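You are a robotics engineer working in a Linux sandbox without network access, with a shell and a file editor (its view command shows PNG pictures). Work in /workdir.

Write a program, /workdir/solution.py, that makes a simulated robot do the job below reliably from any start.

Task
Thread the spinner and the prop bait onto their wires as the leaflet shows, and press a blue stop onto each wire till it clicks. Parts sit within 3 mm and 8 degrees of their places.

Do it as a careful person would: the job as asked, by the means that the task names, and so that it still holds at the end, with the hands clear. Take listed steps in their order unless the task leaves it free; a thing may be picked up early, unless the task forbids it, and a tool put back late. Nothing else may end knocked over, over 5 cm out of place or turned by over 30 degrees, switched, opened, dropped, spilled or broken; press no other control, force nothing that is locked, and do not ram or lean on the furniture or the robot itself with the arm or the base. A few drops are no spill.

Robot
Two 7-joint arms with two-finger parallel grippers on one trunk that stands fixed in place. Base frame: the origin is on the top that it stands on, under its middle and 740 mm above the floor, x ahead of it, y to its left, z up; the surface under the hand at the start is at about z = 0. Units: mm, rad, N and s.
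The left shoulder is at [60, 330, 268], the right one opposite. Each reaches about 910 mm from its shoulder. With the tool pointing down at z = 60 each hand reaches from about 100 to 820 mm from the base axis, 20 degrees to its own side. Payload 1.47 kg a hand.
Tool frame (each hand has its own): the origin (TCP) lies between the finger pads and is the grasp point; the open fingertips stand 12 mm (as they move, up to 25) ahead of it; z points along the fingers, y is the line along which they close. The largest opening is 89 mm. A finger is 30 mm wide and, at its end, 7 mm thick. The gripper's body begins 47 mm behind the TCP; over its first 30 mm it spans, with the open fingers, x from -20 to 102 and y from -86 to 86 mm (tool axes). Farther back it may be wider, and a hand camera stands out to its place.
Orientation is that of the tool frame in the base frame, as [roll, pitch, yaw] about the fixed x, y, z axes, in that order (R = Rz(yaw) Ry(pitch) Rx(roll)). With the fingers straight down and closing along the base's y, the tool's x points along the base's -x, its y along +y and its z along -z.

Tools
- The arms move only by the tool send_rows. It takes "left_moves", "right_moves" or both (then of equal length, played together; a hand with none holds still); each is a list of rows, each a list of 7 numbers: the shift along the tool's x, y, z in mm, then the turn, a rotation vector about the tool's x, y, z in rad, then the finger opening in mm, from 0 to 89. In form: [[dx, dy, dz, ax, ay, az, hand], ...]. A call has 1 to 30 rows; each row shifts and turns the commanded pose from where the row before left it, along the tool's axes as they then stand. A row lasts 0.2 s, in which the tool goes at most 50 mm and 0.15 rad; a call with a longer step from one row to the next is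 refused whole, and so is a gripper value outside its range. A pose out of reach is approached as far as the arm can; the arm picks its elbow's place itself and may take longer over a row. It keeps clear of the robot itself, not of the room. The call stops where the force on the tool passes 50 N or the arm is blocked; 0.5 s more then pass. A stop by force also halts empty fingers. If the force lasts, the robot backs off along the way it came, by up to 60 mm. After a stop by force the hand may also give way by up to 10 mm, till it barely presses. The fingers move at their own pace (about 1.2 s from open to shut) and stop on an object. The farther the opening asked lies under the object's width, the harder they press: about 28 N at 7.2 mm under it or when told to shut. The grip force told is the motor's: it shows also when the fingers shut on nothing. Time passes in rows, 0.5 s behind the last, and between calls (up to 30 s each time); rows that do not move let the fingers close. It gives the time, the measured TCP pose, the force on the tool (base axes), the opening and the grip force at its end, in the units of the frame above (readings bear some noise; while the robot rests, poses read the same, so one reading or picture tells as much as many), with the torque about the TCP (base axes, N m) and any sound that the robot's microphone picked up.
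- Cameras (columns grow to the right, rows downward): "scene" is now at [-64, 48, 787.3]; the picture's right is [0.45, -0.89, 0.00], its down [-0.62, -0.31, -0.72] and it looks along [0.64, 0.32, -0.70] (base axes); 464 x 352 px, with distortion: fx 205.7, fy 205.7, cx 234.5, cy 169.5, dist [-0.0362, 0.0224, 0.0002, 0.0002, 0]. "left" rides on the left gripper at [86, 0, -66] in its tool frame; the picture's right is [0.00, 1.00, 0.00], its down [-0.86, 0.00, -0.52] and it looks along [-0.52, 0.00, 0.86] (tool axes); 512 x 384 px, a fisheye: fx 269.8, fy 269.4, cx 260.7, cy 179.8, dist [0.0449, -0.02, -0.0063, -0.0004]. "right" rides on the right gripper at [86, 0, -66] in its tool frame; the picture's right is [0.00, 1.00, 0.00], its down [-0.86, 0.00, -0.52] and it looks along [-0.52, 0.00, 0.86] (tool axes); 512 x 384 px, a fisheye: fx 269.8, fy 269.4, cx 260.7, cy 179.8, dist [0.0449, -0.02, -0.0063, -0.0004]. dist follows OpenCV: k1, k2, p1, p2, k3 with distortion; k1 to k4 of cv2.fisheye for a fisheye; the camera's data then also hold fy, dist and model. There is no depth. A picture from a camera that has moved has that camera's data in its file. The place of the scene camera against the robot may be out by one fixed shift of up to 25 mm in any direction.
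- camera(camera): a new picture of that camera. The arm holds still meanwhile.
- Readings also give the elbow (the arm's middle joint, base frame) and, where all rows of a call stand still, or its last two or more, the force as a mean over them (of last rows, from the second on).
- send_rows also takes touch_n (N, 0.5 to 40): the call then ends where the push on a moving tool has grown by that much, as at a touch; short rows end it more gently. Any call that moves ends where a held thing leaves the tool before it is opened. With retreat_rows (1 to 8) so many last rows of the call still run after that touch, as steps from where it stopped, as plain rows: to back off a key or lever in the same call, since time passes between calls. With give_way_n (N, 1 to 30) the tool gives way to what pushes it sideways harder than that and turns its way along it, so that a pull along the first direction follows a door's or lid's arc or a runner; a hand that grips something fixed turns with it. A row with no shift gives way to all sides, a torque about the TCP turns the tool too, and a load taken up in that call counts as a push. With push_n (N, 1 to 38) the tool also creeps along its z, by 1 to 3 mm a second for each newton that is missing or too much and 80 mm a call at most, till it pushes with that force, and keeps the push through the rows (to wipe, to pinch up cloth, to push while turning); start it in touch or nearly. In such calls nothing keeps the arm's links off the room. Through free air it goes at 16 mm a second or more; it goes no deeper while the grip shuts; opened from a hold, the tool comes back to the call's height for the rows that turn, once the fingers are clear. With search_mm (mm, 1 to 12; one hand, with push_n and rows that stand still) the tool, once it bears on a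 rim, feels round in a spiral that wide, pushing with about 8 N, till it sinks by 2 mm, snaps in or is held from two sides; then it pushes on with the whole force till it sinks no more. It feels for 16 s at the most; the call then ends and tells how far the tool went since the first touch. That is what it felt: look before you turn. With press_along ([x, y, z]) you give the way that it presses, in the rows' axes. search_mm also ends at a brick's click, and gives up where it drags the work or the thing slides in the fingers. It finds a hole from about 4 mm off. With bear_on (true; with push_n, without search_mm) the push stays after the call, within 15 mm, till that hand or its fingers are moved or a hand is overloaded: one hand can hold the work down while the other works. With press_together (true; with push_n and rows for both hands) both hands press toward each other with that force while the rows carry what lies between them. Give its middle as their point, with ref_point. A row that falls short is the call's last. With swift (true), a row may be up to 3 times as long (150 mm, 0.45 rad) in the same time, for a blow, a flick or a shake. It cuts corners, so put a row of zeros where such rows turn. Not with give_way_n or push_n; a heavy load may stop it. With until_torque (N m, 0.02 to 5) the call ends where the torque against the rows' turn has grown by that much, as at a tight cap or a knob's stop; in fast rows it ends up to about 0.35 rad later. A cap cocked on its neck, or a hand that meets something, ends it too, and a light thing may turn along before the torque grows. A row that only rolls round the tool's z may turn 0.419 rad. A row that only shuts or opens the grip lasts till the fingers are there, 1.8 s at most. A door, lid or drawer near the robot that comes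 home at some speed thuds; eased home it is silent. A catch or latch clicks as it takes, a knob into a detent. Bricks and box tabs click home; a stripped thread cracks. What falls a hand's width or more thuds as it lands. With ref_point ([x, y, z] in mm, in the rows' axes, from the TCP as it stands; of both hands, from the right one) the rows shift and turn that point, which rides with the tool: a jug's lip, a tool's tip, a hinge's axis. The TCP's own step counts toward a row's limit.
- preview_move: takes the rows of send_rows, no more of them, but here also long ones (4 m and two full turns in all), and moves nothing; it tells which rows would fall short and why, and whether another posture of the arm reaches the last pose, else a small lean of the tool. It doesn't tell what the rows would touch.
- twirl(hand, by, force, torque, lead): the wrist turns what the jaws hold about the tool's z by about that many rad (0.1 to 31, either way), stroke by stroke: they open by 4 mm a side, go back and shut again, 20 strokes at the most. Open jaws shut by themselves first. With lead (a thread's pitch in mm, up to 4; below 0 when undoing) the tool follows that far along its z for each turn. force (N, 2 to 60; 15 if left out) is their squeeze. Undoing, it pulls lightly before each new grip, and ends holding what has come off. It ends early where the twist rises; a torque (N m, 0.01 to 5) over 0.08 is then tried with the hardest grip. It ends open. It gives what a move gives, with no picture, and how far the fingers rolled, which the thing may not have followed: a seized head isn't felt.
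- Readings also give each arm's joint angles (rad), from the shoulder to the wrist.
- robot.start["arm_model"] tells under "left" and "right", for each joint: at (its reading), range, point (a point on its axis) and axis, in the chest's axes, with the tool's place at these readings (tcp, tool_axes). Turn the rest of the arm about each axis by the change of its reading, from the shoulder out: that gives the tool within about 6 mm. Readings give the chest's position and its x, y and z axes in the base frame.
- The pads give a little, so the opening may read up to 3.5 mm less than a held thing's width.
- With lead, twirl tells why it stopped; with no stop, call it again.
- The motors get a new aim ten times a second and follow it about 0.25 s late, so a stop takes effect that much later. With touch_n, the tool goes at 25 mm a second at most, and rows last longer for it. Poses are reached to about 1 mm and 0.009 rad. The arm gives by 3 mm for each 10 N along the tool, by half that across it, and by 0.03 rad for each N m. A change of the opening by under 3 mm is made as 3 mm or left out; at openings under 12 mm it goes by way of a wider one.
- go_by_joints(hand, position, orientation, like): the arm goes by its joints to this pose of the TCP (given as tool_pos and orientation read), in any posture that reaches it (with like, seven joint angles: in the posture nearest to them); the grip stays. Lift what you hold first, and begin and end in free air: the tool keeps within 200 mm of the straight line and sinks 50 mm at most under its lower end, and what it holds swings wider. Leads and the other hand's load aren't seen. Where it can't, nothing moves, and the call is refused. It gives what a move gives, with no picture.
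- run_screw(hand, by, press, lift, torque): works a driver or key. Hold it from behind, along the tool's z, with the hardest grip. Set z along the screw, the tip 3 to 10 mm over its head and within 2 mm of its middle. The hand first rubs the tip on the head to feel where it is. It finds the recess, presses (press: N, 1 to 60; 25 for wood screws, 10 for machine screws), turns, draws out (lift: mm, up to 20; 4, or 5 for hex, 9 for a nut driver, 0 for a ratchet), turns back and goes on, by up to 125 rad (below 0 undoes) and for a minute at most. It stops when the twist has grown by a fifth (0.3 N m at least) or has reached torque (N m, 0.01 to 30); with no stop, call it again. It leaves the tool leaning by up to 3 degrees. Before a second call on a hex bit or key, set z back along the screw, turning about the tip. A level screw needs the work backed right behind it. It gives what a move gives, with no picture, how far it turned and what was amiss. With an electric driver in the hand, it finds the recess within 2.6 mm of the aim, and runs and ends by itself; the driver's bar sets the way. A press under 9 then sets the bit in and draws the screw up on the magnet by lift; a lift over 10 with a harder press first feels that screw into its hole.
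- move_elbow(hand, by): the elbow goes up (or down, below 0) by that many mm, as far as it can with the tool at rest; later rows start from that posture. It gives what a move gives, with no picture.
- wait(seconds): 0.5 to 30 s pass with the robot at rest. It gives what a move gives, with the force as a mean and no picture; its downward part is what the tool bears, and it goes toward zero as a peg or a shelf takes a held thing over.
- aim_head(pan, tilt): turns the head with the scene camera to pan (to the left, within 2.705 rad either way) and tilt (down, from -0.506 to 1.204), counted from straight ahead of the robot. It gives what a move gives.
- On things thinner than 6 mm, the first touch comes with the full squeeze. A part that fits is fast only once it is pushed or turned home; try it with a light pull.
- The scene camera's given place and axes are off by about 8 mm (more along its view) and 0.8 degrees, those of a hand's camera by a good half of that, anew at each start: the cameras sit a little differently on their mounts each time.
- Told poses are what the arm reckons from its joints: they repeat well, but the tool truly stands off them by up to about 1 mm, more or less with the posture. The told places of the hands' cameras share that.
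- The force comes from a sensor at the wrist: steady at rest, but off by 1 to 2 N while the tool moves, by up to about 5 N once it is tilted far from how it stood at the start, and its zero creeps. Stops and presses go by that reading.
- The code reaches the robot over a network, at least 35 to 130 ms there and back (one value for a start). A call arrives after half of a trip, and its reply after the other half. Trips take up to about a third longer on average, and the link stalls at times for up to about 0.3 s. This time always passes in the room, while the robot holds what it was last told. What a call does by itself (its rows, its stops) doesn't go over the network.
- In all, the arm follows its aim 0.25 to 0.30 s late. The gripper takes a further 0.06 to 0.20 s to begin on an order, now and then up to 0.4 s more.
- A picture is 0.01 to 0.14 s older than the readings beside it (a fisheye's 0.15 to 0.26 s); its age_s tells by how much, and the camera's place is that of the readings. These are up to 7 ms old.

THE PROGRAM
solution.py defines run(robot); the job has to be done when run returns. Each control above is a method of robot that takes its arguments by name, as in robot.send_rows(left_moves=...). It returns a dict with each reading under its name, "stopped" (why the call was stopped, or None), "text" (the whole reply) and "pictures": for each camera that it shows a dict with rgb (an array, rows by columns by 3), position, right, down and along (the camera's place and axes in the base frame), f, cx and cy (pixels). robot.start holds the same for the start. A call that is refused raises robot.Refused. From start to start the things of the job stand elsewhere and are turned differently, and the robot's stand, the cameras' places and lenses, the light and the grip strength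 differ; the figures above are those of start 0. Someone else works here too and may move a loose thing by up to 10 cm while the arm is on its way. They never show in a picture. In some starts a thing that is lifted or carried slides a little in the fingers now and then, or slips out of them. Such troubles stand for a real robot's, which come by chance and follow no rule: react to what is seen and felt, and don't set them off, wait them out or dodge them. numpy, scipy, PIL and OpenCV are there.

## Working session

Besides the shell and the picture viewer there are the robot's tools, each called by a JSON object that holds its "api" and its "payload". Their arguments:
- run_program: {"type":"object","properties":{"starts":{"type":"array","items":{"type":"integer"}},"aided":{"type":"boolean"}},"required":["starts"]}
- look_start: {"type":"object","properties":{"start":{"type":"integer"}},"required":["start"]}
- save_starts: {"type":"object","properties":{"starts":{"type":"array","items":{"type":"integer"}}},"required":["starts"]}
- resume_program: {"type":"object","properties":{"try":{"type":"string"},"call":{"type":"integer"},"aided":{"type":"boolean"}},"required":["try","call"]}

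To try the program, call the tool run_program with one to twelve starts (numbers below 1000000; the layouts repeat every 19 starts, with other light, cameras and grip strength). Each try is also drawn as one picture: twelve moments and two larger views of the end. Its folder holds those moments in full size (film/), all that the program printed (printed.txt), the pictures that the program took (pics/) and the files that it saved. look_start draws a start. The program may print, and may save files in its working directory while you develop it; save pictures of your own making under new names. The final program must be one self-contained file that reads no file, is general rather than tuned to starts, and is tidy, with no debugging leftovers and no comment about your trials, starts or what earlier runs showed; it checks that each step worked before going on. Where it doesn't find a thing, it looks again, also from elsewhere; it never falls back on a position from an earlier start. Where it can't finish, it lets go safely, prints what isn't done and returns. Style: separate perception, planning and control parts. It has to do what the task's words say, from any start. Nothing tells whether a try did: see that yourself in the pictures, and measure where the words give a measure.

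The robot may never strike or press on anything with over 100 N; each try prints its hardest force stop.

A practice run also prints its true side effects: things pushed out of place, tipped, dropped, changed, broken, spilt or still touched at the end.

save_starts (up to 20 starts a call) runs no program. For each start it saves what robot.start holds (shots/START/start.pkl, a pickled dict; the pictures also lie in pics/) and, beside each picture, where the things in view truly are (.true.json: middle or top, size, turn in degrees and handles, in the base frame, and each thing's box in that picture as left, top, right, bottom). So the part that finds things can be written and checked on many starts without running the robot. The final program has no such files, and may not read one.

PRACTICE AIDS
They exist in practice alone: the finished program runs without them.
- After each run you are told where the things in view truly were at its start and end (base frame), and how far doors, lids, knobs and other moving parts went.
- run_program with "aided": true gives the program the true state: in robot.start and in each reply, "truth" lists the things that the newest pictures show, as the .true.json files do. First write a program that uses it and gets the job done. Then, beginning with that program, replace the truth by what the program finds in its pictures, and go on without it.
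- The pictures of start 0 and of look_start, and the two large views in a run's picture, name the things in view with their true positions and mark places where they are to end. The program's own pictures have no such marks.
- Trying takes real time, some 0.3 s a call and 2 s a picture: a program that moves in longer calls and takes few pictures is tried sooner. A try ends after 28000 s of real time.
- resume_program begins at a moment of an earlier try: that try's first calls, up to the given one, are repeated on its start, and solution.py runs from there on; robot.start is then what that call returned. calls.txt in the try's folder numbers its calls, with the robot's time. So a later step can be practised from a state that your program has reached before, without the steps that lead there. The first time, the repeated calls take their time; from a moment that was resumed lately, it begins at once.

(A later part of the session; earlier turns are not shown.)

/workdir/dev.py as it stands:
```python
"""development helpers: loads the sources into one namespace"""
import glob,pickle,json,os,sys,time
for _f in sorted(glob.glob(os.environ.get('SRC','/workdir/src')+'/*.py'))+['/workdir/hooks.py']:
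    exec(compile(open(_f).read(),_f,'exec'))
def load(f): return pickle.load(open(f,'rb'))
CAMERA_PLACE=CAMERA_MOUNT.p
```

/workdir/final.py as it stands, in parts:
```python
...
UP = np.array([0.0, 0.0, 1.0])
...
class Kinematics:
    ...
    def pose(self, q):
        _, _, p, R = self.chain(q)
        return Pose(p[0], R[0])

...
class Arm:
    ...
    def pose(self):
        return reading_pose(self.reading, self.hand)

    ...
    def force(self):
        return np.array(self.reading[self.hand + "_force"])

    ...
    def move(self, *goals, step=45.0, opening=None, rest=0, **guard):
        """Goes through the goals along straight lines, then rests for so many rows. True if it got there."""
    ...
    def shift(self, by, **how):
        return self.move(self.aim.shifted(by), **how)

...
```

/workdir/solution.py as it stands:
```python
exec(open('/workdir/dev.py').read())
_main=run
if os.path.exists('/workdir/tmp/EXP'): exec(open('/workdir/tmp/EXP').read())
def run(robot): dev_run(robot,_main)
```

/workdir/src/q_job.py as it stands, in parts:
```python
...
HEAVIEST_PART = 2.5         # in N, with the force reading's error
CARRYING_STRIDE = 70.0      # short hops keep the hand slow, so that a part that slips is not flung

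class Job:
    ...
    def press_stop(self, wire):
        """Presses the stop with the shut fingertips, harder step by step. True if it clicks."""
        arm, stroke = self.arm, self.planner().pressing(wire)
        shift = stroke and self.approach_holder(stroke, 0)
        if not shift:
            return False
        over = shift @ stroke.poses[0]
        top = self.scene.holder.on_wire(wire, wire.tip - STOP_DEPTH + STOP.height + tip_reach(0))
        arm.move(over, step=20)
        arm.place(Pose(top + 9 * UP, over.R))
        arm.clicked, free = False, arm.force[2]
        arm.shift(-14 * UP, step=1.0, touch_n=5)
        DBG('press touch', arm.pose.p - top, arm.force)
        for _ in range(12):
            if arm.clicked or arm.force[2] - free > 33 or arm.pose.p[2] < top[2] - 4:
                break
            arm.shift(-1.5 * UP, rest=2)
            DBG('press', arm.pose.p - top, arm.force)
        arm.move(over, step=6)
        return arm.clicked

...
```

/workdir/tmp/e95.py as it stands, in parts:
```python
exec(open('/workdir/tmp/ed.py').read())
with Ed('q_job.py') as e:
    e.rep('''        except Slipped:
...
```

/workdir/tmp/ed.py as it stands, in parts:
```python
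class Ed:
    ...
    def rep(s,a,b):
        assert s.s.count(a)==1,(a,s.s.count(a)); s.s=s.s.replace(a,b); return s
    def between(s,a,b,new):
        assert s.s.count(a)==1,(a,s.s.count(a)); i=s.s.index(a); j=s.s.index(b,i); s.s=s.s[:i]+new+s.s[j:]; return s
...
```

```bash
cd /workdir; grep -n "press\|heard" runs/055_start207/dbg.txt | head -70; cat runs/056_start207/printed.txt | head -30; sed -n 595,625p runs/055_start207/calls.txt | cut -c1-200
```

```text
451:[601] press touch [-0.2  0.2  1.1] [-0.4 -0.2  1.1]
452:[602] press [-0.1  0.2  1. ] [-1.8  0.   4. ]
453:[603] press [0.  0.3 1. ] [-2.6  0.   5.7]
455:[604] press [0.  0.3 0.9] [-3.6 -0.2  7.4]
457:[605] press [0.3 0.4 0.8] [-5.1  0.2 10.3]
459:[606] press [0.6 0.6 0.7] [-5.7 -0.1 12. ]
461:[607] press [0.8 0.3 0.3] [-6.   0.5 14.4]
463:[608] press [1.1 0.1 0.2] [-5.6  0.  15.4]
465:[609] press [ 1.4  0.3 -0.7] [-5.5  0.  15.8]
467:[610] press [ 1.5  0.3 -0.7] [-7.9  0.1 19.2]
469:[611] press [ 1.6  0.3 -0.7] [-8.8  0.  21. ]
471:[612] press [ 1.7  0.3 -0.7] [-10.8   0.   24.3]
473:[613] press [ 1.8  0.2 -0.7] [-11.6   0.   25.9]
478:[622] press touch [ 0.3 -0.4 -0.4] [-0.4  0.1  0.8]
479:[623] press [ 0.2 -0.5 -0.5] [-0.3 -0.1  2.5]
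480:[624] press [ 0.4 -0.5 -0.5] [-2.   0.   5.8]
482:[625] press [ 0.4 -0.4 -0.5] [-1.7 -0.8  6.9]
484:[626] press [ 0.5 -0.3 -0.5] [-3.4 -0.9 10.1]
486:[627] press [ 0.8 -0.3 -0.6] [-4.  -0.8 11.6]
488:[628] press [ 1.1 -0.2 -0.8] [-5.4 -0.9 14.9]
490:[629] press [ 1.2 -0.3 -0.8] [-5.3  0.  16.1]
492:[630] press [ 1.4 -0.3 -0.8] [-7.3  0.2 19.4]
494:[631] press [ 1.4 -0.3 -0.8] [-8.4  0.1 21.2]
496:[632] press [ 1.5 -0.4 -0.8] [-10.1   0.   24.4]
498:[633] press [ 1.6 -0.4 -0.9] [-11.    0.   26.1]
500:[634] press [ 1.5 -0.4 -0.9] [-11.6  -0.6  28.7]
505:[644] press touch [ 0.3 -0.7 -0.3] [-0.3 -0.2  0.9]
506:[645] press [ 0.2 -0.5 -0.4] [-0.5 -0.9  3.7]
507:[646] press [ 0.2 -0.4 -0.4] [-0.5 -1.5  5. ]
509:[647] press [ 0.3 -0.4 -0.5] [-1.3 -1.5  6.7]
511:[648] press [ 0.4 -0.4 -0.5] [-3.1 -1.4  9.8]
513:[649] press [ 0.5 -0.4 -0.5] [-4.  -1.4 11.7]
515:[650] press [ 0.5 -0.4 -0.5] [-6.1 -1.3 15. ]
517:[651] press [ 0.6 -0.4 -0.6] [-7.  -1.2 16.8]
519:[652] press [ 0.7 -0.4 -0.6] [-8.9 -1.4 19.9]
521:[653] press [ 0.8 -0.4 -0.6] [-9.8 -1.2 21.7]
523:[654] press [ 0.8 -0.2 -0.9] [-11.7  -1.2  25. ]
525:[655] press [ 0.9 -0.2 -1. ] [-10.9  -0.6  25.5]
527:[656] press [ 1.  -0.4 -1. ] [-12.5  -0.6  29.2]
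532:[666] press touch [ 0.8  0.1 -0.3] [-0.3 -0.3  1.1]
533:[667] press [ 0.7  0.5 -0.4] [-0.9 -0.4  3.8]
534:[668] press [ 0.8  0.4 -0.4] [-1.7 -0.7  5.6]
536:[669] press [ 0.8 -0.  -0.6] [-1.8 -1.6  6.5]
538:[670] press [ 0.9 -0.  -0.7] [-3.5 -1.4  9.8]
540:[671] press [ 1.  -0.  -0.7] [-4.6 -1.4 11.5]
542:[672] press [ 1.1 -0.  -0.8] [-6.3 -1.2 14.8]
544:[673] press [ 1.1 -0.1 -0.8] [-5.5 -0.7 15.7]
546:[674] press [ 1.2 -0.1 -0.8] [-7.4 -0.6 19.1]
548:[675] press [ 1.2 -0.1 -0.8] [-8.3 -0.6 20.7]
550:[676] press [ 1.1  0.1 -0.9] [-9.2 -0.6 22.3]
552:[677] press [ 1.2 -0.  -0.9] [-11.   -0.5  25.6]
554:[678] press [ 1.3 -0.1 -0.9] [-11.9  -0.5  27.2]
[[ 0.2  0.3  0.   0.1  0.   0.1 -0.4]
 [ 0.2  0.2  0.2  0.3  0.2  0.1  0.4]
 [ 1.   0.9  0.9  0.8  0.8  0.6 -0.4]
 [-1.4 -2.3 -0.6 -1.8 -1.4 -2.7 -2.1]
 [ 0.  -0.1 -0.2 -0.1  0.7  0.7 -0.1]
 [ 3.8  5.5  5.7  8.6  9.8 12.5 12.6]]
gain .3 clicked True [([576.0, 322.0, 162.0], 0)]
595 932.3 s send_rows
596 932.4 s camera
597 934.2 s send_rows
598 934.3 s camera
599 935.5 s send_rows
600 936.9 s send_rows
601 940.0 s send_rows
602 941.2 s send_rows
603 942.3 s send_rows
604 943.5 s send_rows
605 944.7 s send_rows
606 945.9 s send_rows
607 947.1 s send_rows
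608 948.3 s send_rows
609 949.5 s send_rows
610 950.6 s send_rows
611 951.8 s send_rows
612 953.0 s send_rows
613 954.2 s send_rows
614 956.3 s send_rows
615 957.3 s send_rows
616 958.7 s send_rows
617 958.8 s camera
618 960.6 s send_rows
619 960.6 s camera
620 961.9 s send_rows
621 963.3 s send_rows
622 966.6 s send_rows
623 967.8 s send_rows
624 968.9 s send_rows
625 970.1 s send_rows
```

```bash
cd /workdir; cp tmp/PRESS tmp/EXP; cat >> tmp/EXP <<'EOF'
def _main(robot):
    arm,top=begin(robot); press(arm,top,-0.06); ts(arm,'gain -')
    for k in range(1):
        if arm.clicked: break
        press(arm,top,0.3); ts(arm,'gain .3 after')
    for d in ([3,0,0],[-3,0,0],[0,3,0],[0,-3,0]):
        if arm.clicked: break
        press(arm,top+np.array(d),0.3); ts(arm,'offset %s'%d)
EOF
```

```text
(no output)
```

{"api": "resume_program", "payload": {"try": "055_start207", "call": 600, "aided": true}}

```text
start 207: the program ran to its end; ended at 982 s after 36 calls; force stops 0; side effects: none; picture: runs/058_start207/film.png
truly, at the start (base frame, mm): wire holder middle [612.0, 357.0, 88.0], turned 44.0 degrees; lure skirt middle [819.0, 549.0, 21.0], turned 35.0 degrees; bullet weight middle [633.0, 562.0, 26.0], turned 174.0 degrees; red bead middle [431.0, 362.0, 7.0], turned 87.0 degrees; spinner blade middle [552.0, 475.0, 6.0], turned 101.0 degrees; white bead middle [500.0, 514.0, 7.0], turned -180.0 degrees; lure propeller middle [414.0, 235.0, 26.0], turned -141.0 degrees; white bead middle [638.0, 239.0, 7.0], turned 83.0 degrees; striped lure body middle [378.0, 386.0, 24.0], turned 94.0 degrees; red bead middle [736.0, 346.0, 7.0], turned 36.0 degrees; lure head middle [470.0, 462.0, 13.0], turned -38.0 degrees; lure propeller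 middle [454.0, 186.0, 26.0], turned -141.0 degrees; wire stop middle [493.0, 46.0, 7.0], turned -75.0 degrees; blue t-shirt middle [241.0, 24.0, 30.0], its own corners (two of the hem, then the upper outer ends) [[345.0, 79.0, 3.0], [204.0, 67.0, 2.0], [205.0, 47.0, 14.0], [321.0, -2.0, 1.0]], the middle of its top edge [176.0, -1.0, 5.0], 19% lying open; lure parts board middle [435.0, 209.0, 14.0], turned -141.0 degrees
truly, at the end (base frame, mm): wire holder middle [612.0, 357.0, 88.0], turned 44.0 degrees; lure skirt middle [575.0, 322.0, 61.0], turned 47.0 degrees; bullet weight middle [576.0, 323.0, 95.0], turned 157.0 degrees; red bead middle [648.0, 391.0, 121.0], turned 99.0 degrees; spinner blade middle [585.0, 331.0, 120.0], turned 44.0 degrees; white bead middle [576.0, 322.0, 144.0], turned 178.0 degrees; lure propeller middle [648.0, 391.0, 159.0], turned -136.0 degrees; white bead middle [648.0, 391.0, 59.0], turned 83.0 degrees; striped lure body middle [649.0, 391.0, 90.0], turned 92.0 degrees; red bead middle [576.0, 322.0, 116.0], turned 28.0 degrees; lure head middle [648.0, 391.0, 140.0], turned -135.0 degrees; lure propeller middle [648.0, 391.0, 46.0], turned -139.0 degrees; wire stop middle [576.0, 322.0, 162.0], turned -173.0 degrees; wire stop middle [493.0, 46.0, 7.0], turned -75.0 degrees; leaflet middle [764.0, 172.0, 133.0], turned -135.0 degrees; lure parts board middle [435.0, 209.0, 14.0], turned -141.0 degrees
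[[  0.2   0.3   0.3   0.5   0.8   1.4   2.2   2.4   3.2   3.7   4.7   5.1]
 [  0.2   0.2   0.2   0.3   0.2   0.3   0.3   0.2  -0.4  -0.9  -1.9  -2.3]
 [  1.    0.9   0.9   0.8   0.7   0.1   0.1   0.1   0.3   0.5   0.5   0.6]
 [ -1.4  -2.3  -3.4  -4.7  -5.4  -6.4  -7.8  -9.6 -11.1 -11.6 -13.8 -15. ]
 [ -0.1  -0.2  -0.1   0.   -0.1  -0.2  -0.2   0.1  -0.4  -0.6  -2.1  -2.5]
 [  3.7   5.4   7.1  10.2  11.8  14.2  16.7  18.7  21.9  23.3  26.3  29. ]]
gain - clicked False [([576.0, 322.0, 161.0], 10)]
[[-0.1 -0.1 -0.2 -0.2 -0.2 -0.4 -0.4 -1.5 -1.5 -1.6 -1.7 -1.9]
 [-0.3 -0.2 -0.2 -0.3 -0.3 -0.3 -0.3 -0.3 -0.4 -0.5 -0.4 -0.5]
 [-0.6 -0.6 -0.6 -0.7 -0.8 -0.8 -0.8 -1.  -1.  -1.  -1.1 -1.1]
 [-1.5 -1.2 -0.6 -2.2 -3.3 -1.3 -2.1 -1.1 -2.6 -2.  -2.5 -1.9]
 [ 0.2 -0.7 -0.1  0.1  0.1  0.1  0.2 -0.2  0.9  0.  -1.  -0.1]
 [ 3.7  4.9  5.8  9.  10.8 12.6 14.2 16.5 18.4 19.6 22.3 23.3]]
gain .3 after clicked True [([576.0, 322.0, 162.0], 0)]
```

```bash
cd /workdir; cat > tmp/e1.py <<'EOF'
exec(open('/workdir/tmp/ed.py').read())
with Ed('q_job.py') as e:
    e.rep('''CARRYING_STRIDE = 70.0 ''','''HARDEST_PRESS = 33.0        # in N
SIDE_GIVE = 0.3             # in mm for each N
CARRYING_STRIDE = 70.0 ''')
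    e.rep('''        """Presses the stop with the shut fingertips, harder step by step. True if it clicks."""''',
          '''        """Presses the stop with the shut fingertips, yielding to drag that would cock it. True if it clicks."""''')
    e.between('''        arm.clicked, free = False, arm.force[2]''','''        arm.move(over, step=6)
        return arm.clicked''','''        arm.clicked, free = False, arm.force
        arm.shift(-14 * UP, step=1.0, touch_n=5)
        DBG('press touch', arm.pose.p - top, arm.force)
        for _ in range(18):
            push = arm.force - free
            if arm.clicked or push[2] > HARDEST_PRESS or arm.pose.p[2] < top[2] - 4:
                break
            arm.shift(SIDE_GIVE * push * [1, 1, 0] - 1.5 * UP, rest=2)
            DBG('press', arm.pose.p - top, arm.force)
''')
EOF
python tmp/e1.py; rm tmp/EXP; python build.py; python tmp/lint.py; grep -n "def press_stop" -A22 final.py; wc final.py; grep -n "DBG\|truth\|open(" final.py
```

```text
3065 lines; []
2962:    def press_stop(self, wire):
2963-        """Presses the stop with the shut fingertips, yielding to drag that would cock it. True if it clicks."""
2964-        arm, stroke = self.arm, self.planner().pressing(wire)
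2965-        shift = stroke and self.approach_holder(stroke, 0)
2966-        if not shift:
2967-            return False
2968-        over = shift @ stroke.poses[0]
2969-        top = self.scene.holder.on_wire(wire, wire.tip - STOP_DEPTH + STOP.height + tip_reach(0))
2970-        arm.move(over, step=20)
2971-        arm.place(Pose(top + 9 * UP, over.R))
2972-        arm.clicked, free = False, arm.force
2973-        arm.shift(-14 * UP, step=1.0, touch_n=5)
2974-        for _ in range(18):
2975-            push = arm.force - free
2976-            if arm.clicked or push[2] > HARDEST_PRESS or arm.pose.p[2] < top[2] - 4:
2977-                break
2978-            arm.shift(SIDE_GIVE * push * [1, 1, 0] - 1.5 * UP, rest=2)
2979-        arm.move(over, step=6)
2980-        return arm.clicked
2981-
2982-    # ---- the steps ----
2983-
2984-    def bring(self, kind, wire):
  3064  17649 150200 final.py
```

```bash
cd /workdir; cp final.py solution.py; cp final.py tmp/final_059.py; rm -rf tmp/src_059; cp -r src tmp/src_059; python -c "import ast;ast.parse(open('solution.py').read())"
```

```text
(no output)
```

{"api": "run_program", "payload": {"starts": [300,301,302,303,304,305,306,307,308,309,310,311]}}

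```text
start 300: the program ran to its end; ended at 1039 s after 656 calls; force stops 0; side effects: none; picture: runs/059_start300/film.png
truly, at the start (base frame, mm): wire holder middle [641.0, 393.0, 88.0], turned 135.0 degrees; lure skirt middle [833.0, 400.0, 21.0], turned -67.0 degrees; bullet weight middle [547.0, 394.0, 14.0], turned -106.0 degrees; red bead middle [395.0, 147.0, 7.0], turned 102.0 degrees; spinner blade middle [521.0, 539.0, 6.0], turned 78.0 degrees; white bead middle [564.0, 356.0, 7.0], turned -99.0 degrees; lure propeller middle [443.0, 250.0, 26.0], turned -140.0 degrees; white bead middle [661.0, 283.0, 7.0], turned 11.0 degrees; striped lure body middle [537.0, 225.0, 36.0], turned -42.0 degrees; red bead middle [827.0, 555.0, 7.0], turned 97.0 degrees; lure head middle [867.0, 448.0, 13.0], turned -71.0 degrees; lure propeller middle [484.0, 202.0, 26.0], turned -140.0 degrees; wire stop middle [511.0, 336.0, 7.0], turned -153.0 degrees; wire stop middle [456.0, 397.0, 7.0], turned -22.0 degrees; blue t-shirt middle [241.0, 24.0, 30.0], its own corners (two of the hem, then the upper outer ends) [[345.0, 79.0, 3.0], [204.0, 67.0, 2.0], [205.0, 47.0, 14.0], [321.0, -2.0, 1.0]], the middle of its top edge [176.0, -1.0, 5.0], 19% lying open; lure parts board middle [464.0, 225.0, 14.0], turned -140.0 degrees
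truly, at the end (base frame, mm): wire holder middle [641.0, 393.0, 88.0], turned 136.0 degrees; lure skirt middle [676.0, 358.0, 61.0], turned -104.0 degrees; bullet weight middle [677.0, 358.0, 95.0], turned -104.0 degrees; red bead middle [676.0, 358.0, 116.0], turned 103.0 degrees; spinner blade middle [667.0, 367.0, 121.0], turned 135.0 degrees; white bead middle [676.0, 358.0, 144.0], turned -148.0 degrees; lure propeller middle [606.0, 428.0, 159.0], turned 135.0 degrees; white bead middle [605.0, 428.0, 59.0], turned -16.0 degrees; striped lure body middle [605.0, 428.0, 90.0], turned -12.0 degrees; red bead middle [605.0, 428.0, 121.0], turned 87.0 degrees; lure head middle [605.0, 428.0, 140.0], turned -45.0 degrees; lure propeller middle [605.0, 428.0, 46.0], turned 135.0 degrees; wire stop middle [676.0, 358.0, 162.0], turned -138.0 degrees; wire stop middle [605.0, 428.0, 176.0], turned -8.0 degrees; lure parts board middle [714.0, 502.0, 21.0], turned -135.0 degrees; lure parts board middle [464.0, 225.0, 14.0], turned -140.0 degrees
Both lures are threaded, and both stops clicked.

start 301: the program ran to its end; ended at 1072 s after 691 calls; force stops 0; side effects: none; picture: runs/059_start301/film.png
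truly, at the start (base frame, mm): wire holder middle [602.0, 399.0, 88.0], turned 125.0 degrees; lure skirt middle [750.0, 648.0, 21.0], turned 109.0 degrees; bullet weight middle [707.0, 619.0, 14.0], turned 135.0 degrees; red bead middle [469.0, 486.0, 7.0], turned -36.0 degrees; spinner blade middle [588.0, 615.0, 6.0], turned 33.0 degrees; white bead middle [313.0, 201.0, 7.0], turned -125.0 degrees; lure propeller middle [406.0, 270.0, 26.0], turned -144.0 degrees; white bead middle [803.0, 389.0, 7.0], turned 18.0 degrees; striped lure body middle [618.0, 192.0, 24.0], turned -158.0 degrees; red bead middle [496.0, 469.0, 7.0], turned 110.0 degrees; lure head middle [760.0, 582.0, 13.0], turned -62.0 degrees; lure propeller middle [443.0, 219.0, 26.0], turned -144.0 degrees; wire stop middle [740.0, 311.0, 7.0], turned -162.0 degrees; wire stop middle [346.0, 392.0, 7.0], turned -45.0 degrees; lure parts board middle [426.0, 243.0, 14.0], turned -144.0 degrees; blue t-shirt middle [241.0, 24.0, 30.0], its own corners (two of the hem, then the upper outer ends) [[345.0, 79.0, 3.0], [204.0, 67.0, 2.0], [205.0, 47.0, 14.0], [321.0, -2.0, 1.0]], the middle of its top edge [176.0, -1.0, 5.0], 19% lying open
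truly, at the end (base frame, mm): wire holder middle [602.0, 399.0, 88.0], turned 125.0 degrees; lure skirt middle [631.0, 357.0, 61.0], turned 107.0 degrees; bullet weight middle [631.0, 358.0, 95.0], turned 145.0 degrees; red bead middle [574.0, 439.0, 121.0], turned -62.0 degrees; spinner blade middle [623.0, 369.0, 121.0], turned 124.0 degrees; white bead middle [631.0, 358.0, 144.0], turned -99.0 degrees; lure propeller middle [574.0, 440.0, 159.0], turned 124.0 degrees; white bead middle [574.0, 439.0, 59.0], turned 43.0 degrees; striped lure body middle [573.0, 440.0, 90.0], turned -169.0 degrees; red bead middle [631.0, 358.0, 116.0], turned 104.0 degrees; lure head middle [573.0, 439.0, 140.0], turned -56.0 degrees; lure propeller middle [574.0, 440.0, 46.0], turned 122.0 degrees; wire stop middle [631.0, 358.0, 162.0], turned -157.0 degrees; wire stop middle [573.0, 440.0, 176.0], turned -54.0 degrees; lure parts board middle [714.0, 502.0, 21.0], turned -135.0 degrees; lure parts board middle [426.0, 243.0, 14.0], turned -144.0 degrees
Both lures are threaded, and both stops clicked.

start 302: the program ran to its end; ended at 1805 s after 1152 calls; force stops 0; side effects: none; picture: runs/059_start302/film.png
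truly, at the start (base frame, mm): wire holder middle [612.0, 357.0, 88.0], turned 44.0 degrees; lure skirt middle [819.0, 549.0, 21.0], turned 35.0 degrees; bullet weight middle [633.0, 562.0, 26.0], turned 174.0 degrees; red bead middle [431.0, 362.0, 7.0], turned 87.0 degrees; spinner blade middle [552.0, 475.0, 6.0], turned 101.0 degrees; white bead middle [500.0, 514.0, 7.0], turned -180.0 degrees; lure propeller middle [414.0, 235.0, 26.0], turned -141.0 degrees; white bead middle [638.0, 239.0, 7.0], turned 83.0 degrees; striped lure body middle [378.0, 386.0, 24.0], turned 94.0 degrees; red bead middle [736.0, 346.0, 7.0], turned 36.0 degrees; lure head middle [470.0, 462.0, 13.0], turned -38.0 degrees; lure propeller middle [454.0, 186.0, 26.0], turned -141.0 degrees; wire stop middle [646.0, 298.0, 7.0], turned -139.0 degrees; wire stop middle [493.0, 46.0, 7.0], turned -75.0 degrees; lure parts board middle [435.0, 209.0, 14.0], turned -141.0 degrees; blue t-shirt middle [241.0, 24.0, 30.0], its own corners (two of the hem, then the upper outer ends) [[345.0, 79.0, 3.0], [204.0, 67.0, 2.0], [205.0, 47.0, 14.0], [321.0, -2.0, 1.0]], the middle of its top edge [176.0, -1.0, 5.0], 19% lying open
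truly, at the end (base frame, mm): wire holder middle [612.0, 357.0, 88.0], turned 44.0 degrees; lure skirt middle [576.0, 322.0, 61.0], turned 33.0 degrees; bullet weight middle [575.0, 322.0, 95.0], turned 153.0 degrees; red bead middle [648.0, 391.0, 121.0], turned 71.0 degrees; spinner blade middle [584.0, 332.0, 121.0], turned 49.0 degrees; white bead middle [576.0, 322.0, 144.0], turned -175.0 degrees; lure propeller middle [648.0, 391.0, 159.0], turned -137.0 degrees; white bead middle [648.0, 391.0, 59.0], turned 157.0 degrees; striped lure body middle [648.0, 391.0, 90.0], turned 91.0 degrees; red bead middle [576.0, 322.0, 116.0], turned -3.0 degrees; lure head middle [648.0, 391.0, 140.0], turned -137.0 degrees; lure propeller middle [648.0, 390.0, 46.0], turned -135.0 degrees; wire stop middle [576.0, 322.0, 162.0], turned 124.0 degrees; wire stop middle [648.0, 391.0, 176.0], turned -46.0 degrees; lure parts board middle [721.0, 502.0, 21.0], turned -130.0 degrees; leaflet middle [764.0, 172.0, 133.0], turned -135.0 degrees
The propeller slipped out of the fingers as it was carried.
The stop slipped out of the fingers as it was carried.
Both lures are threaded, and both stops clicked.

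start 303: the program ran to its end; ended at 1025 s after 665 calls; force stops 0; side effects: none; picture: runs/059_start303/film.png
truly, at the start (base frame, mm): wire holder middle [642.0, 316.0, 88.0], turned -135.0 degrees; lure skirt middle [888.0, 501.0, 21.0], turned -23.0 degrees; bullet weight middle [410.0, 467.0, 14.0], turned 125.0 degrees; red bead middle [426.0, 106.0, 7.0], turned -67.0 degrees; spinner blade middle [638.0, 505.0, 11.0], turned 79.0 degrees; white bead middle [480.0, 247.0, 19.0], turned 14.0 degrees; lure propeller middle [434.0, 247.0, 26.0], turned -130.0 degrees; white bead middle [654.0, 669.0, 7.0], turned 114.0 degrees; striped lure body middle [595.0, 414.0, 24.0], turned -63.0 degrees; red bead middle [763.0, 503.0, 19.0], turned 163.0 degrees; lure head middle [524.0, 404.0, 13.0], turned -106.0 degrees; lure propeller middle [482.0, 206.0, 26.0], turned -130.0 degrees; wire stop middle [550.0, 530.0, 7.0], turned -143.0 degrees; wire stop middle [357.0, 266.0, 19.0], turned -6.0 degrees; blue t-shirt middle [241.0, 24.0, 30.0], its own corners (two of the hem, then the upper outer ends) [[345.0, 79.0, 3.0], [204.0, 67.0, 2.0], [205.0, 47.0, 14.0], [321.0, -2.0, 1.0]], the middle of its top edge [176.0, -1.0, 5.0], 19% lying open; lure parts board middle [459.0, 225.0, 14.0], turned -130.0 degrees
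truly, at the end (base frame, mm): wire holder middle [642.0, 316.0, 88.0], turned -135.0 degrees; lure skirt middle [677.0, 351.0, 61.0], turned -54.0 degrees; bullet weight middle [678.0, 351.0, 95.0], turned 81.0 degrees; red bead middle [607.0, 280.0, 121.0], turned -30.0 degrees; spinner blade middle [669.0, 341.0, 121.0], turned -131.0 degrees; white bead middle [678.0, 351.0, 144.0], turned -2.0 degrees; lure propeller middle [606.0, 281.0, 159.0], turned -135.0 degrees; white bead middle [607.0, 281.0, 59.0], turned 137.0 degrees; striped lure body middle [606.0, 281.0, 90.0], turned -63.0 degrees; red bead middle [678.0, 351.0, 116.0], turned -140.0 degrees; lure head middle [607.0, 280.0, 140.0], turned -136.0 degrees; lure propeller middle [607.0, 281.0, 46.0], turned -137.0 degrees; wire stop middle [678.0, 351.0, 162.0], turned -130.0 degrees; wire stop middle [606.0, 281.0, 176.0], turned -6.0 degrees; leaflet middle [753.0, 158.0, 133.0], turned -134.0 degrees; lure parts board middle [459.0, 225.0, 14.0], turned -130.0 degrees
Both lures are threaded, and both stops clicked.

start 304: the program ran to its end; ended at 1000 s after 637 calls; force stops 0; side effects: none; picture: runs/059_start304/film.png
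truly, at the start (base frame, mm): wire holder middle [643.0, 297.0, 88.0], turned -134.0 degrees; lure skirt middle [578.0, 341.0, 21.0], turned -118.0 degrees; bullet weight middle [759.0, 444.0, 26.0], turned -159.0 degrees; red bead middle [488.0, 302.0, 7.0], turned -147.0 degrees; spinner blade middle [731.0, 573.0, 11.0], turned -137.0 degrees; white bead middle [484.0, 129.0, 19.0], turned -80.0 degrees; lure propeller middle [456.0, 230.0, 26.0], turned -137.0 degrees; white bead middle [570.0, 539.0, 7.0], turned -122.0 degrees; striped lure body middle [467.0, 356.0, 24.0], turned -154.0 degrees; red bead middle [499.0, 500.0, 7.0], turned 40.0 degrees; lure head middle [841.0, 439.0, 13.0], turned 175.0 degrees; lure propeller middle [499.0, 185.0, 26.0], turned -137.0 degrees; wire stop middle [578.0, 404.0, 7.0], turned -1.0 degrees; wire stop middle [313.0, 327.0, 7.0], turned 168.0 degrees; lure parts board middle [478.0, 206.0, 14.0], turned -137.0 degrees; blue t-shirt middle [241.0, 24.0, 30.0], its own corners (two of the hem, then the upper outer ends) [[345.0, 79.0, 3.0], [204.0, 67.0, 2.0], [205.0, 47.0, 14.0], [321.0, -2.0, 1.0]], the middle of its top edge [176.0, -1.0, 5.0], 19% lying open
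truly, at the end (base frame, mm): wire holder middle [643.0, 297.0, 88.0], turned -134.0 degrees; lure skirt middle [678.0, 333.0, 61.0], turned -147.0 degrees; bullet weight middle [678.0, 333.0, 95.0], turned -172.0 degrees; red bead middle [609.0, 260.0, 121.0], turned -164.0 degrees; spinner blade middle [668.0, 324.0, 120.0], turned -134.0 degrees; white bead middle [677.0, 333.0, 144.0], turned -80.0 degrees; lure propeller middle [608.0, 261.0, 159.0], turned -134.0 degrees; white bead middle [608.0, 261.0, 59.0], turned -94.0 degrees; striped lure body middle [609.0, 261.0, 90.0], turned -138.0 degrees; red bead middle [678.0, 333.0, 116.0], turned 16.0 degrees; lure head middle [609.0, 261.0, 140.0], turned -132.0 degrees; lure propeller middle [609.0, 261.0, 46.0], turned -133.0 degrees; wire stop middle [677.0, 333.0, 162.0], turned 15.0 degrees; wire stop middle [609.0, 261.0, 176.0], turned 170.0 degrees; leaflet middle [777.0, 164.0, 133.0], turned -135.0 degrees; lure parts board middle [478.0, 206.0, 14.0], turned -137.0 degrees
Both lures are threaded, and both stops clicked.

start 305: the program ran to its end; ended at 881 s after 576 calls; force stops 0; side effects: none; picture: runs/059_start305/film.png
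truly, at the start (base frame, mm): wire holder middle [610.0, 348.0, 88.0], turned 36.0 degrees; lure skirt middle [557.0, 478.0, 21.0], turned 67.0 degrees; bullet weight middle [750.0, 330.0, 14.0], turned 76.0 degrees; red bead middle [510.0, 450.0, 7.0], turned 108.0 degrees; spinner blade middle [710.0, 681.0, 6.0], turned 43.0 degrees; white bead middle [598.0, 183.0, 7.0], turned 42.0 degrees; lure propeller middle [409.0, 206.0, 26.0], turned -139.0 degrees; white bead middle [712.0, 516.0, 19.0], turned 35.0 degrees; striped lure body middle [562.0, 421.0, 24.0], turned -44.0 degrees; red bead middle [540.0, 394.0, 7.0], turned 168.0 degrees; lure head middle [572.0, 621.0, 13.0], turned -140.0 degrees; lure propeller middle [450.0, 159.0, 26.0], turned -139.0 degrees; wire stop middle [510.0, 275.0, 7.0], turned 36.0 degrees; wire stop middle [629.0, 229.0, 7.0], turned 74.0 degrees; lure parts board middle [431.0, 181.0, 14.0], turned -139.0 degrees; blue t-shirt middle [241.0, 24.0, 30.0], its own corners (two of the hem, then the upper outer ends) [[345.0, 79.0, 3.0], [204.0, 67.0, 2.0], [205.0, 47.0, 14.0], [321.0, -2.0, 1.0]], the middle of its top edge [176.0, -1.0, 5.0], 19% lying open
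truly, at the end (base frame, mm): wire holder middle [610.0, 348.0, 88.0], turned 36.0 degrees; lure skirt middle [570.0, 318.0, 61.0], turned 76.0 degrees; bullet weight middle [570.0, 319.0, 95.0], turned 98.0 degrees; red bead middle [650.0, 377.0, 121.0], turned 101.0 degrees; spinner blade middle [580.0, 327.0, 121.0], turned 37.0 degrees; white bead middle [651.0, 378.0, 59.0], turned 35.0 degrees; lure propeller middle [650.0, 378.0, 159.0], turned -143.0 degrees; white bead middle [570.0, 318.0, 144.0], turned 13.0 degrees; striped lure body middle [650.0, 378.0, 90.0], turned -37.0 degrees; red bead middle [570.0, 319.0, 116.0], turned 174.0 degrees; lure head middle [650.0, 378.0, 140.0], turned -144.0 degrees; lure propeller middle [651.0, 378.0, 46.0], turned -145.0 degrees; wire stop middle [650.0, 378.0, 176.0], turned 27.0 degrees; wire stop middle [570.0, 319.0, 162.0], turned 81.0 degrees; lure parts board middle [706.0, 517.0, 21.0], turned -132.0 degrees; leaflet middle [777.0, 163.0, 133.0], turned -135.0 degrees
Both lures are threaded, and both stops clicked.

start 306: the program ran to its end; ended at 1293 s after 828 calls; force stops 0; side effects: none; picture: runs/059_start306/film.png
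truly, at the start (base frame, mm): wire holder middle [611.0, 316.0, 88.0], turned -109.0 degrees; lure skirt middle [741.0, 652.0, 21.0], turned 29.0 degrees; bullet weight middle [426.0, 367.0, 14.0], turned 96.0 degrees; red bead middle [422.0, 141.0, 19.0], turned 120.0 degrees; spinner blade middle [850.0, 518.0, 6.0], turned -54.0 degrees; white bead middle [470.0, 223.0, 19.0], turned 30.0 degrees; lure propeller middle [381.0, 252.0, 26.0], turned -142.0 degrees; white bead middle [521.0, 417.0, 7.0], turned -89.0 degrees; striped lure body middle [325.0, 293.0, 36.0], turned -105.0 degrees; red bead middle [704.0, 617.0, 19.0], turned 32.0 degrees; lure head middle [439.0, 474.0, 13.0], turned 61.0 degrees; lure propeller middle [419.0, 202.0, 26.0], turned -142.0 degrees; wire stop middle [348.0, 334.0, 19.0], turned -21.0 degrees; lure parts board middle [401.0, 226.0, 14.0], turned -142.0 degrees; blue t-shirt middle [241.0, 24.0, 30.0], its own corners (two of the hem, then the upper outer ends) [[345.0, 79.0, 3.0], [204.0, 67.0, 2.0], [205.0, 47.0, 14.0], [321.0, -2.0, 1.0]], the middle of its top edge [176.0, -1.0, 5.0], 19% lying open; leaflet middle [777.0, 163.0, 133.0], turned -135.0 degrees
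truly, at the end (base frame, mm): wire holder middle [611.0, 316.0, 88.0], turned -109.0 degrees; lure skirt middle [628.0, 364.0, 61.0], turned 21.0 degrees; bullet weight middle [627.0, 363.0, 95.0], turned 92.0 degrees; red bead middle [595.0, 269.0, 121.0], turned 131.0 degrees; spinner blade middle [623.0, 350.0, 121.0], turned -109.0 degrees; white bead middle [628.0, 363.0, 144.0], turned 90.0 degrees; lure propeller middle [595.0, 269.0, 159.0], turned -111.0 degrees; white bead middle [595.0, 269.0, 59.0], turned -97.0 degrees; striped lure body middle [594.0, 269.0, 90.0], turned -98.0 degrees; red bead middle [628.0, 363.0, 116.0], turned 11.0 degrees; lure head middle [595.0, 269.0, 140.0], turned 69.0 degrees; lure propeller middle [595.0, 269.0, 46.0], turned -110.0 degrees; wire stop middle [627.0, 363.0, 162.0], turned 138.0 degrees; wire stop middle [595.0, 269.0, 176.0], turned -26.0 degrees; leaflet middle [777.0, 163.0, 133.0], turned -135.0 degrees; lure parts board middle [401.0, 226.0, 14.0], turned -142.0 degrees
Both lures are threaded, and both stops clicked.

start 307: the program ran to its end; ended at 1051 s after 687 calls; force stops 0; side effects: none; picture: runs/059_start307/film.png
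truly, at the start (base frame, mm): wire holder middle [568.0, 380.0, 88.0], turned 171.0 degrees; lure skirt middle [694.0, 271.0, 21.0], turned -8.0 degrees; bullet weight middle [892.0, 426.0, 14.0], turned 169.0 degrees; red bead middle [689.0, 325.0, 7.0], turned 15.0 degrees; spinner blade middle [807.0, 401.0, 16.0], turned -27.0 degrees; white bead middle [648.0, 215.0, 7.0], turned 39.0 degrees; lure propeller middle [371.0, 269.0, 26.0], turned -122.0 degrees; white bead middle [716.0, 354.0, 7.0], turned 9.0 degrees; striped lure body middle [338.0, 286.0, 36.0], turned 142.0 degrees; red bead middle [610.0, 580.0, 7.0], turned 158.0 degrees; lure head middle [838.0, 521.0, 13.0], turned 152.0 degrees; lure propeller middle [425.0, 236.0, 26.0], turned -122.0 degrees; wire stop middle [620.0, 661.0, 7.0], turned -17.0 degrees; wire stop middle [612.0, 227.0, 7.0], turned 93.0 degrees; blue t-shirt middle [241.0, 24.0, 30.0], its own corners (two of the hem, then the upper outer ends) [[345.0, 79.0, 3.0], [204.0, 67.0, 2.0], [205.0, 47.0, 14.0], [321.0, -2.0, 1.0]], the middle of its top edge [176.0, -1.0, 5.0], 19% lying open; lure parts board middle [399.0, 252.0, 14.0], turned -122.0 degrees
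truly, at the end (base frame, mm): wire holder middle [568.0, 380.0, 88.0], turned 171.0 degrees; lure skirt middle [618.0, 373.0, 61.0], turned -37.0 degrees; bullet weight middle [618.0, 372.0, 95.0], turned 155.0 degrees; red bead middle [518.0, 387.0, 121.0], turned -24.0 degrees; spinner blade middle [604.0, 375.0, 121.0], turned 171.0 degrees; white bead middle [519.0, 388.0, 59.0], turned 40.0 degrees; lure propeller middle [519.0, 388.0, 159.0], turned 172.0 degrees; white bead middle [618.0, 372.0, 144.0], turned -23.0 degrees; striped lure body middle [519.0, 388.0, 90.0], turned 153.0 degrees; red bead middle [617.0, 372.0, 116.0], turned 148.0 degrees; lure head middle [519.0, 387.0, 140.0], turned 171.0 degrees; lure propeller middle [519.0, 388.0, 46.0], turned 172.0 degrees; wire stop middle [519.0, 388.0, 176.0], turned -43.0 degrees; wire stop middle [618.0, 373.0, 162.0], turned 85.0 degrees; lure parts board middle [399.0, 252.0, 14.0], turned -122.0 degrees; lure parts board middle [723.0, 479.0, 21.0], turned -135.0 degrees
Both lures are threaded, and both stops clicked.

start 308: the program ran to its end; ended at 1261 s after 787 calls; force stops 0; side effects: none; picture: runs/059_start308/film.png
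truly, at the start (base frame, mm): wire holder middle [646.0, 370.0, 88.0], turned -123.0 degrees; lure skirt middle [772.0, 363.0, 21.0], turned 39.0 degrees; bullet weight middle [525.0, 466.0, 14.0], turned -40.0 degrees; red bead middle [333.0, 296.0, 7.0], turned -92.0 degrees; spinner blade middle [577.0, 519.0, 6.0], turned -62.0 degrees; white bead middle [297.0, 277.0, 7.0], turned -158.0 degrees; lure propeller middle [441.0, 256.0, 26.0], turned -136.0 degrees; white bead middle [733.0, 325.0, 7.0], turned 62.0 degrees; striped lure body middle [638.0, 219.0, 24.0], turned 52.0 degrees; red bead middle [495.0, 375.0, 7.0], turned 8.0 degrees; lure head middle [902.0, 505.0, 13.0], turned 86.0 degrees; lure propeller middle [485.0, 211.0, 26.0], turned -136.0 degrees; wire stop middle [569.0, 619.0, 7.0], turned -91.0 degrees; wire stop middle [436.0, 180.0, 19.0], turned 131.0 degrees; blue t-shirt middle [276.0, 59.0, 30.0], its own corners (two of the hem, then the upper outer ends) [[381.0, 115.0, 3.0], [239.0, 103.0, 2.0], [240.0, 83.0, 14.0], [357.0, 34.0, 1.0]], the middle of its top edge [212.0, 35.0, 5.0], 19% lying open; lure parts board middle [464.0, 232.0, 14.0], turned -136.0 degrees
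truly, at the end (base frame, mm): wire holder middle [646.0, 370.0, 88.0], turned -123.0 degrees; lure skirt middle [673.0, 412.0, 61.0], turned 32.0 degrees; bullet weight middle [673.0, 412.0, 95.0], turned -17.0 degrees; red bead middle [619.0, 328.0, 121.0], turned -80.0 degrees; spinner blade middle [666.0, 400.0, 121.0], turned -123.0 degrees; white bead middle [673.0, 412.0, 144.0], turned -143.0 degrees; lure propeller middle [619.0, 328.0, 159.0], turned -124.0 degrees; white bead middle [619.0, 328.0, 59.0], turned 43.0 degrees; striped lure body middle [619.0, 328.0, 90.0], turned -85.0 degrees; red bead middle [673.0, 412.0, 116.0], turned 38.0 degrees; lure head middle [618.0, 328.0, 140.0], turned 57.0 degrees; lure propeller middle [619.0, 328.0, 46.0], turned -122.0 degrees; wire stop middle [673.0, 412.0, 162.0], turned -93.0 degrees; wire stop middle [619.0, 328.0, 176.0], turned 158.0 degrees; leaflet middle [812.0, 199.0, 133.0], turned -135.0 degrees; lure parts board middle [464.0, 232.0, 14.0], turned -136.0 degrees
The striped body slipped out of the fingers as it was lifted.
Both lures are threaded, and both stops clicked.

start 309: the program ran to its end; ended at 1175 s after 762 calls; force stops 0; side effects: none; picture: runs/059_start309/film.png
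truly, at the start (base frame, mm): wire holder middle [590.0, 292.0, 88.0], turned -32.0 degrees; lure skirt middle [569.0, 438.0, 21.0], turned -130.0 degrees; bullet weight middle [541.0, 517.0, 14.0], turned 86.0 degrees; red bead middle [322.0, 199.0, 7.0], turned 114.0 degrees; spinner blade middle [750.0, 478.0, 18.0], turned -80.0 degrees; white bead middle [460.0, 334.0, 7.0], turned -92.0 degrees; lure propeller middle [415.0, 250.0, 26.0], turned -135.0 degrees; white bead middle [712.0, 300.0, 7.0], turned -74.0 degrees; striped lure body middle [470.0, 383.0, 24.0], turned 38.0 degrees; red bead middle [736.0, 432.0, 24.0], turned -62.0 degrees; lure head middle [844.0, 425.0, 13.0], turned 56.0 degrees; lure propeller middle [460.0, 205.0, 26.0], turned -135.0 degrees; wire stop middle [638.0, 628.0, 19.0], turned -116.0 degrees; wire stop middle [476.0, 73.0, 7.0], turned -7.0 degrees; blue t-shirt middle [241.0, 24.0, 30.0], its own corners (two of the hem, then the upper outer ends) [[345.0, 79.0, 3.0], [204.0, 67.0, 2.0], [205.0, 47.0, 14.0], [321.0, -2.0, 1.0]], the middle of its top edge [176.0, -1.0, 5.0], 19% lying open; lure parts board middle [438.0, 226.0, 14.0], turned -135.0 degrees
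truly, at the end (base frame, mm): wire holder middle [591.0, 292.0, 88.0], turned -32.0 degrees; lure skirt middle [548.0, 318.0, 61.0], turned -116.0 degrees; bullet weight middle [548.0, 318.0, 95.0], turned 69.0 degrees; red bead middle [548.0, 318.0, 116.0], turned 139.0 degrees; spinner blade middle [559.0, 311.0, 121.0], turned -32.0 degrees; white bead middle [548.0, 318.0, 144.0], turned -88.0 degrees; lure propeller middle [633.0, 266.0, 159.0], turned 148.0 degrees; white bead middle [633.0, 265.0, 59.0], turned -56.0 degrees; striped lure body middle [633.0, 266.0, 90.0], turned 9.0 degrees; red bead middle [634.0, 266.0, 121.0], turned -112.0 degrees; lure head middle [633.0, 266.0, 140.0], turned -35.0 degrees; lure propeller middle [633.0, 265.0, 46.0], turned 151.0 degrees; wire stop middle [633.0, 266.0, 176.0], turned -135.0 degrees; wire stop middle [548.0, 318.0, 162.0], turned 21.0 degrees; leaflet middle [777.0, 163.0, 133.0], turned -135.0 degrees; lure parts board middle [438.0, 226.0, 14.0], turned -135.0 degrees
Both lures are threaded, and both stops clicked.

start 310: the program ran to its end; ended at 1529 s after 940 calls; force stops 0; side effects: none; picture: runs/059_start310/film.png
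truly, at the start (base frame, mm): wire holder middle [607.0, 323.0, 88.0], turned -13.0 degrees; lure skirt middle [811.0, 375.0, 21.0], turned 62.0 degrees; bullet weight middle [653.0, 563.0, 26.0], turned -174.0 degrees; red bead middle [431.0, 317.0, 7.0], turned -160.0 degrees; spinner blade middle [520.0, 527.0, 6.0], turned 130.0 degrees; white bead middle [296.0, 228.0, 7.0], turned 52.0 degrees; lure propeller middle [417.0, 233.0, 26.0], turned -133.0 degrees; striped lure body middle [527.0, 258.0, 11.0], turned -43.0 degrees; red bead middle [735.0, 531.0, 19.0], turned 63.0 degrees; lure head middle [599.0, 614.0, 13.0], turned -43.0 degrees; lure propeller middle [463.0, 189.0, 26.0], turned -133.0 degrees; wire stop middle [536.0, 241.0, 7.0], turned -21.0 degrees; wire stop middle [463.0, 460.0, 7.0], turned -117.0 degrees; blue t-shirt middle [241.0, 24.0, 30.0], its own corners (two of the hem, then the upper outer ends) [[345.0, 79.0, 3.0], [204.0, 67.0, 2.0], [205.0, 47.0, 14.0], [321.0, -2.0, 1.0]], the middle of its top edge [176.0, -1.0, 5.0], 19% lying open; lure parts board middle [441.0, 210.0, 14.0], turned -133.0 degrees
truly, at the end (base frame, mm): wire holder middle [607.0, 323.0, 88.0], turned -13.0 degrees; lure skirt middle [558.0, 334.0, 61.0], turned 91.0 degrees; bullet weight middle [558.0, 334.0, 95.0], turned 158.0 degrees; red bead middle [656.0, 312.0, 121.0], turned 170.0 degrees; spinner blade middle [572.0, 332.0, 121.0], turned -10.0 degrees; white bead middle [656.0, 312.0, 59.0], turned 53.0 degrees; lure propeller middle [656.0, 312.0, 159.0], turned 169.0 degrees; white bead middle [559.0, 334.0, 144.0], turned -57.0 degrees; striped lure body middle [656.0, 312.0, 90.0], turned 22.0 degrees; red bead middle [558.0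, 335.0, 116.0], turned 97.0 degrees; lure head middle [656.0, 312.0, 140.0], turned -12.0 degrees; lure propeller middle [655.0, 312.0, 46.0], turned 164.0 degrees; wire stop middle [558.0, 334.0, 162.0], turned -36.0 degrees; wire stop middle [656.0, 312.0, 176.0], turned -98.0 degrees; leaflet middle [777.0, 163.0, 133.0], turned -135.0 degrees; lure parts board middle [714.0, 502.0, 21.0], turned -135.0 degrees
The head slipped out of the fingers as it was carried.
Both lures are threaded, and both stops clicked.

start 311: the program ran to its end; ended at 1137 s after 709 calls; force stops 0; side effects: none; picture: runs/059_start311/film.png
truly, at the start (base frame, mm): wire holder middle [644.0, 282.0, 88.0], turned -143.0 degrees; lure skirt middle [886.0, 525.0, 14.0], turned 127.0 degrees; bullet weight middle [673.0, 518.0, 26.0], turned 86.0 degrees; red bead middle [567.0, 358.0, 7.0], turned -68.0 degrees; spinner blade middle [620.0, 646.0, 6.0], turned 152.0 degrees; white bead middle [594.0, 437.0, 7.0], turned 144.0 degrees; lure propeller middle [382.0, 267.0, 26.0], turned -144.0 degrees; white bead middle [748.0, 650.0, 7.0], turned -2.0 degrees; striped lure body middle [505.0, 308.0, 24.0], turned -173.0 degrees; red bead middle [430.0, 458.0, 7.0], turned 166.0 degrees; lure head middle [749.0, 439.0, 25.0], turned -167.0 degrees; lure propeller middle [419.0, 216.0, 26.0], turned -144.0 degrees; wire stop middle [792.0, 491.0, 19.0], turned 33.0 degrees; wire stop middle [450.0, 363.0, 7.0], turned -172.0 degrees; blue t-shirt middle [241.0, 24.0, 30.0], its own corners (two of the hem, then the upper outer ends) [[345.0, 79.0, 3.0], [204.0, 67.0, 2.0], [205.0, 47.0, 14.0], [321.0, -2.0, 1.0]], the middle of its top edge [176.0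, -1.0, 5.0], 19% lying open; lure parts board middle [402.0, 240.0, 14.0], turned -144.0 degrees
truly, at the end (base frame, mm): wire holder middle [644.0, 282.0, 88.0], turned -143.0 degrees; lure skirt middle [684.0, 311.0, 61.0], turned 112.0 degrees; bullet weight middle [684.0, 311.0, 95.0], turned 67.0 degrees; red bead middle [683.0, 311.0, 116.0], turned -33.0 degrees; spinner blade middle [673.0, 304.0, 120.0], turned -143.0 degrees; white bead middle [603.0, 252.0, 59.0], turned 137.0 degrees; lure propeller middle [604.0, 252.0, 159.0], turned -145.0 degrees; white bead middle [684.0, 312.0, 144.0], turned 34.0 degrees; striped lure body middle [604.0, 252.0, 90.0], turned -166.0 degrees; red bead middle [604.0, 252.0, 121.0], turned 143.0 degrees; lure head middle [604.0, 252.0, 140.0], turned -142.0 degrees; lure propeller middle [603.0, 252.0, 46.0], turned -143.0 degrees; wire stop middle [603.0, 252.0, 176.0], turned 35.0 degrees; wire stop middle [684.0, 312.0, 162.0], turned -166.0 degrees; leaflet middle [777.0, 163.0, 133.0], turned -135.0 degrees; lure parts board middle [402.0, 240.0, 14.0], turned -144.0 degrees
Both lures are threaded, and both stops clicked.
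```

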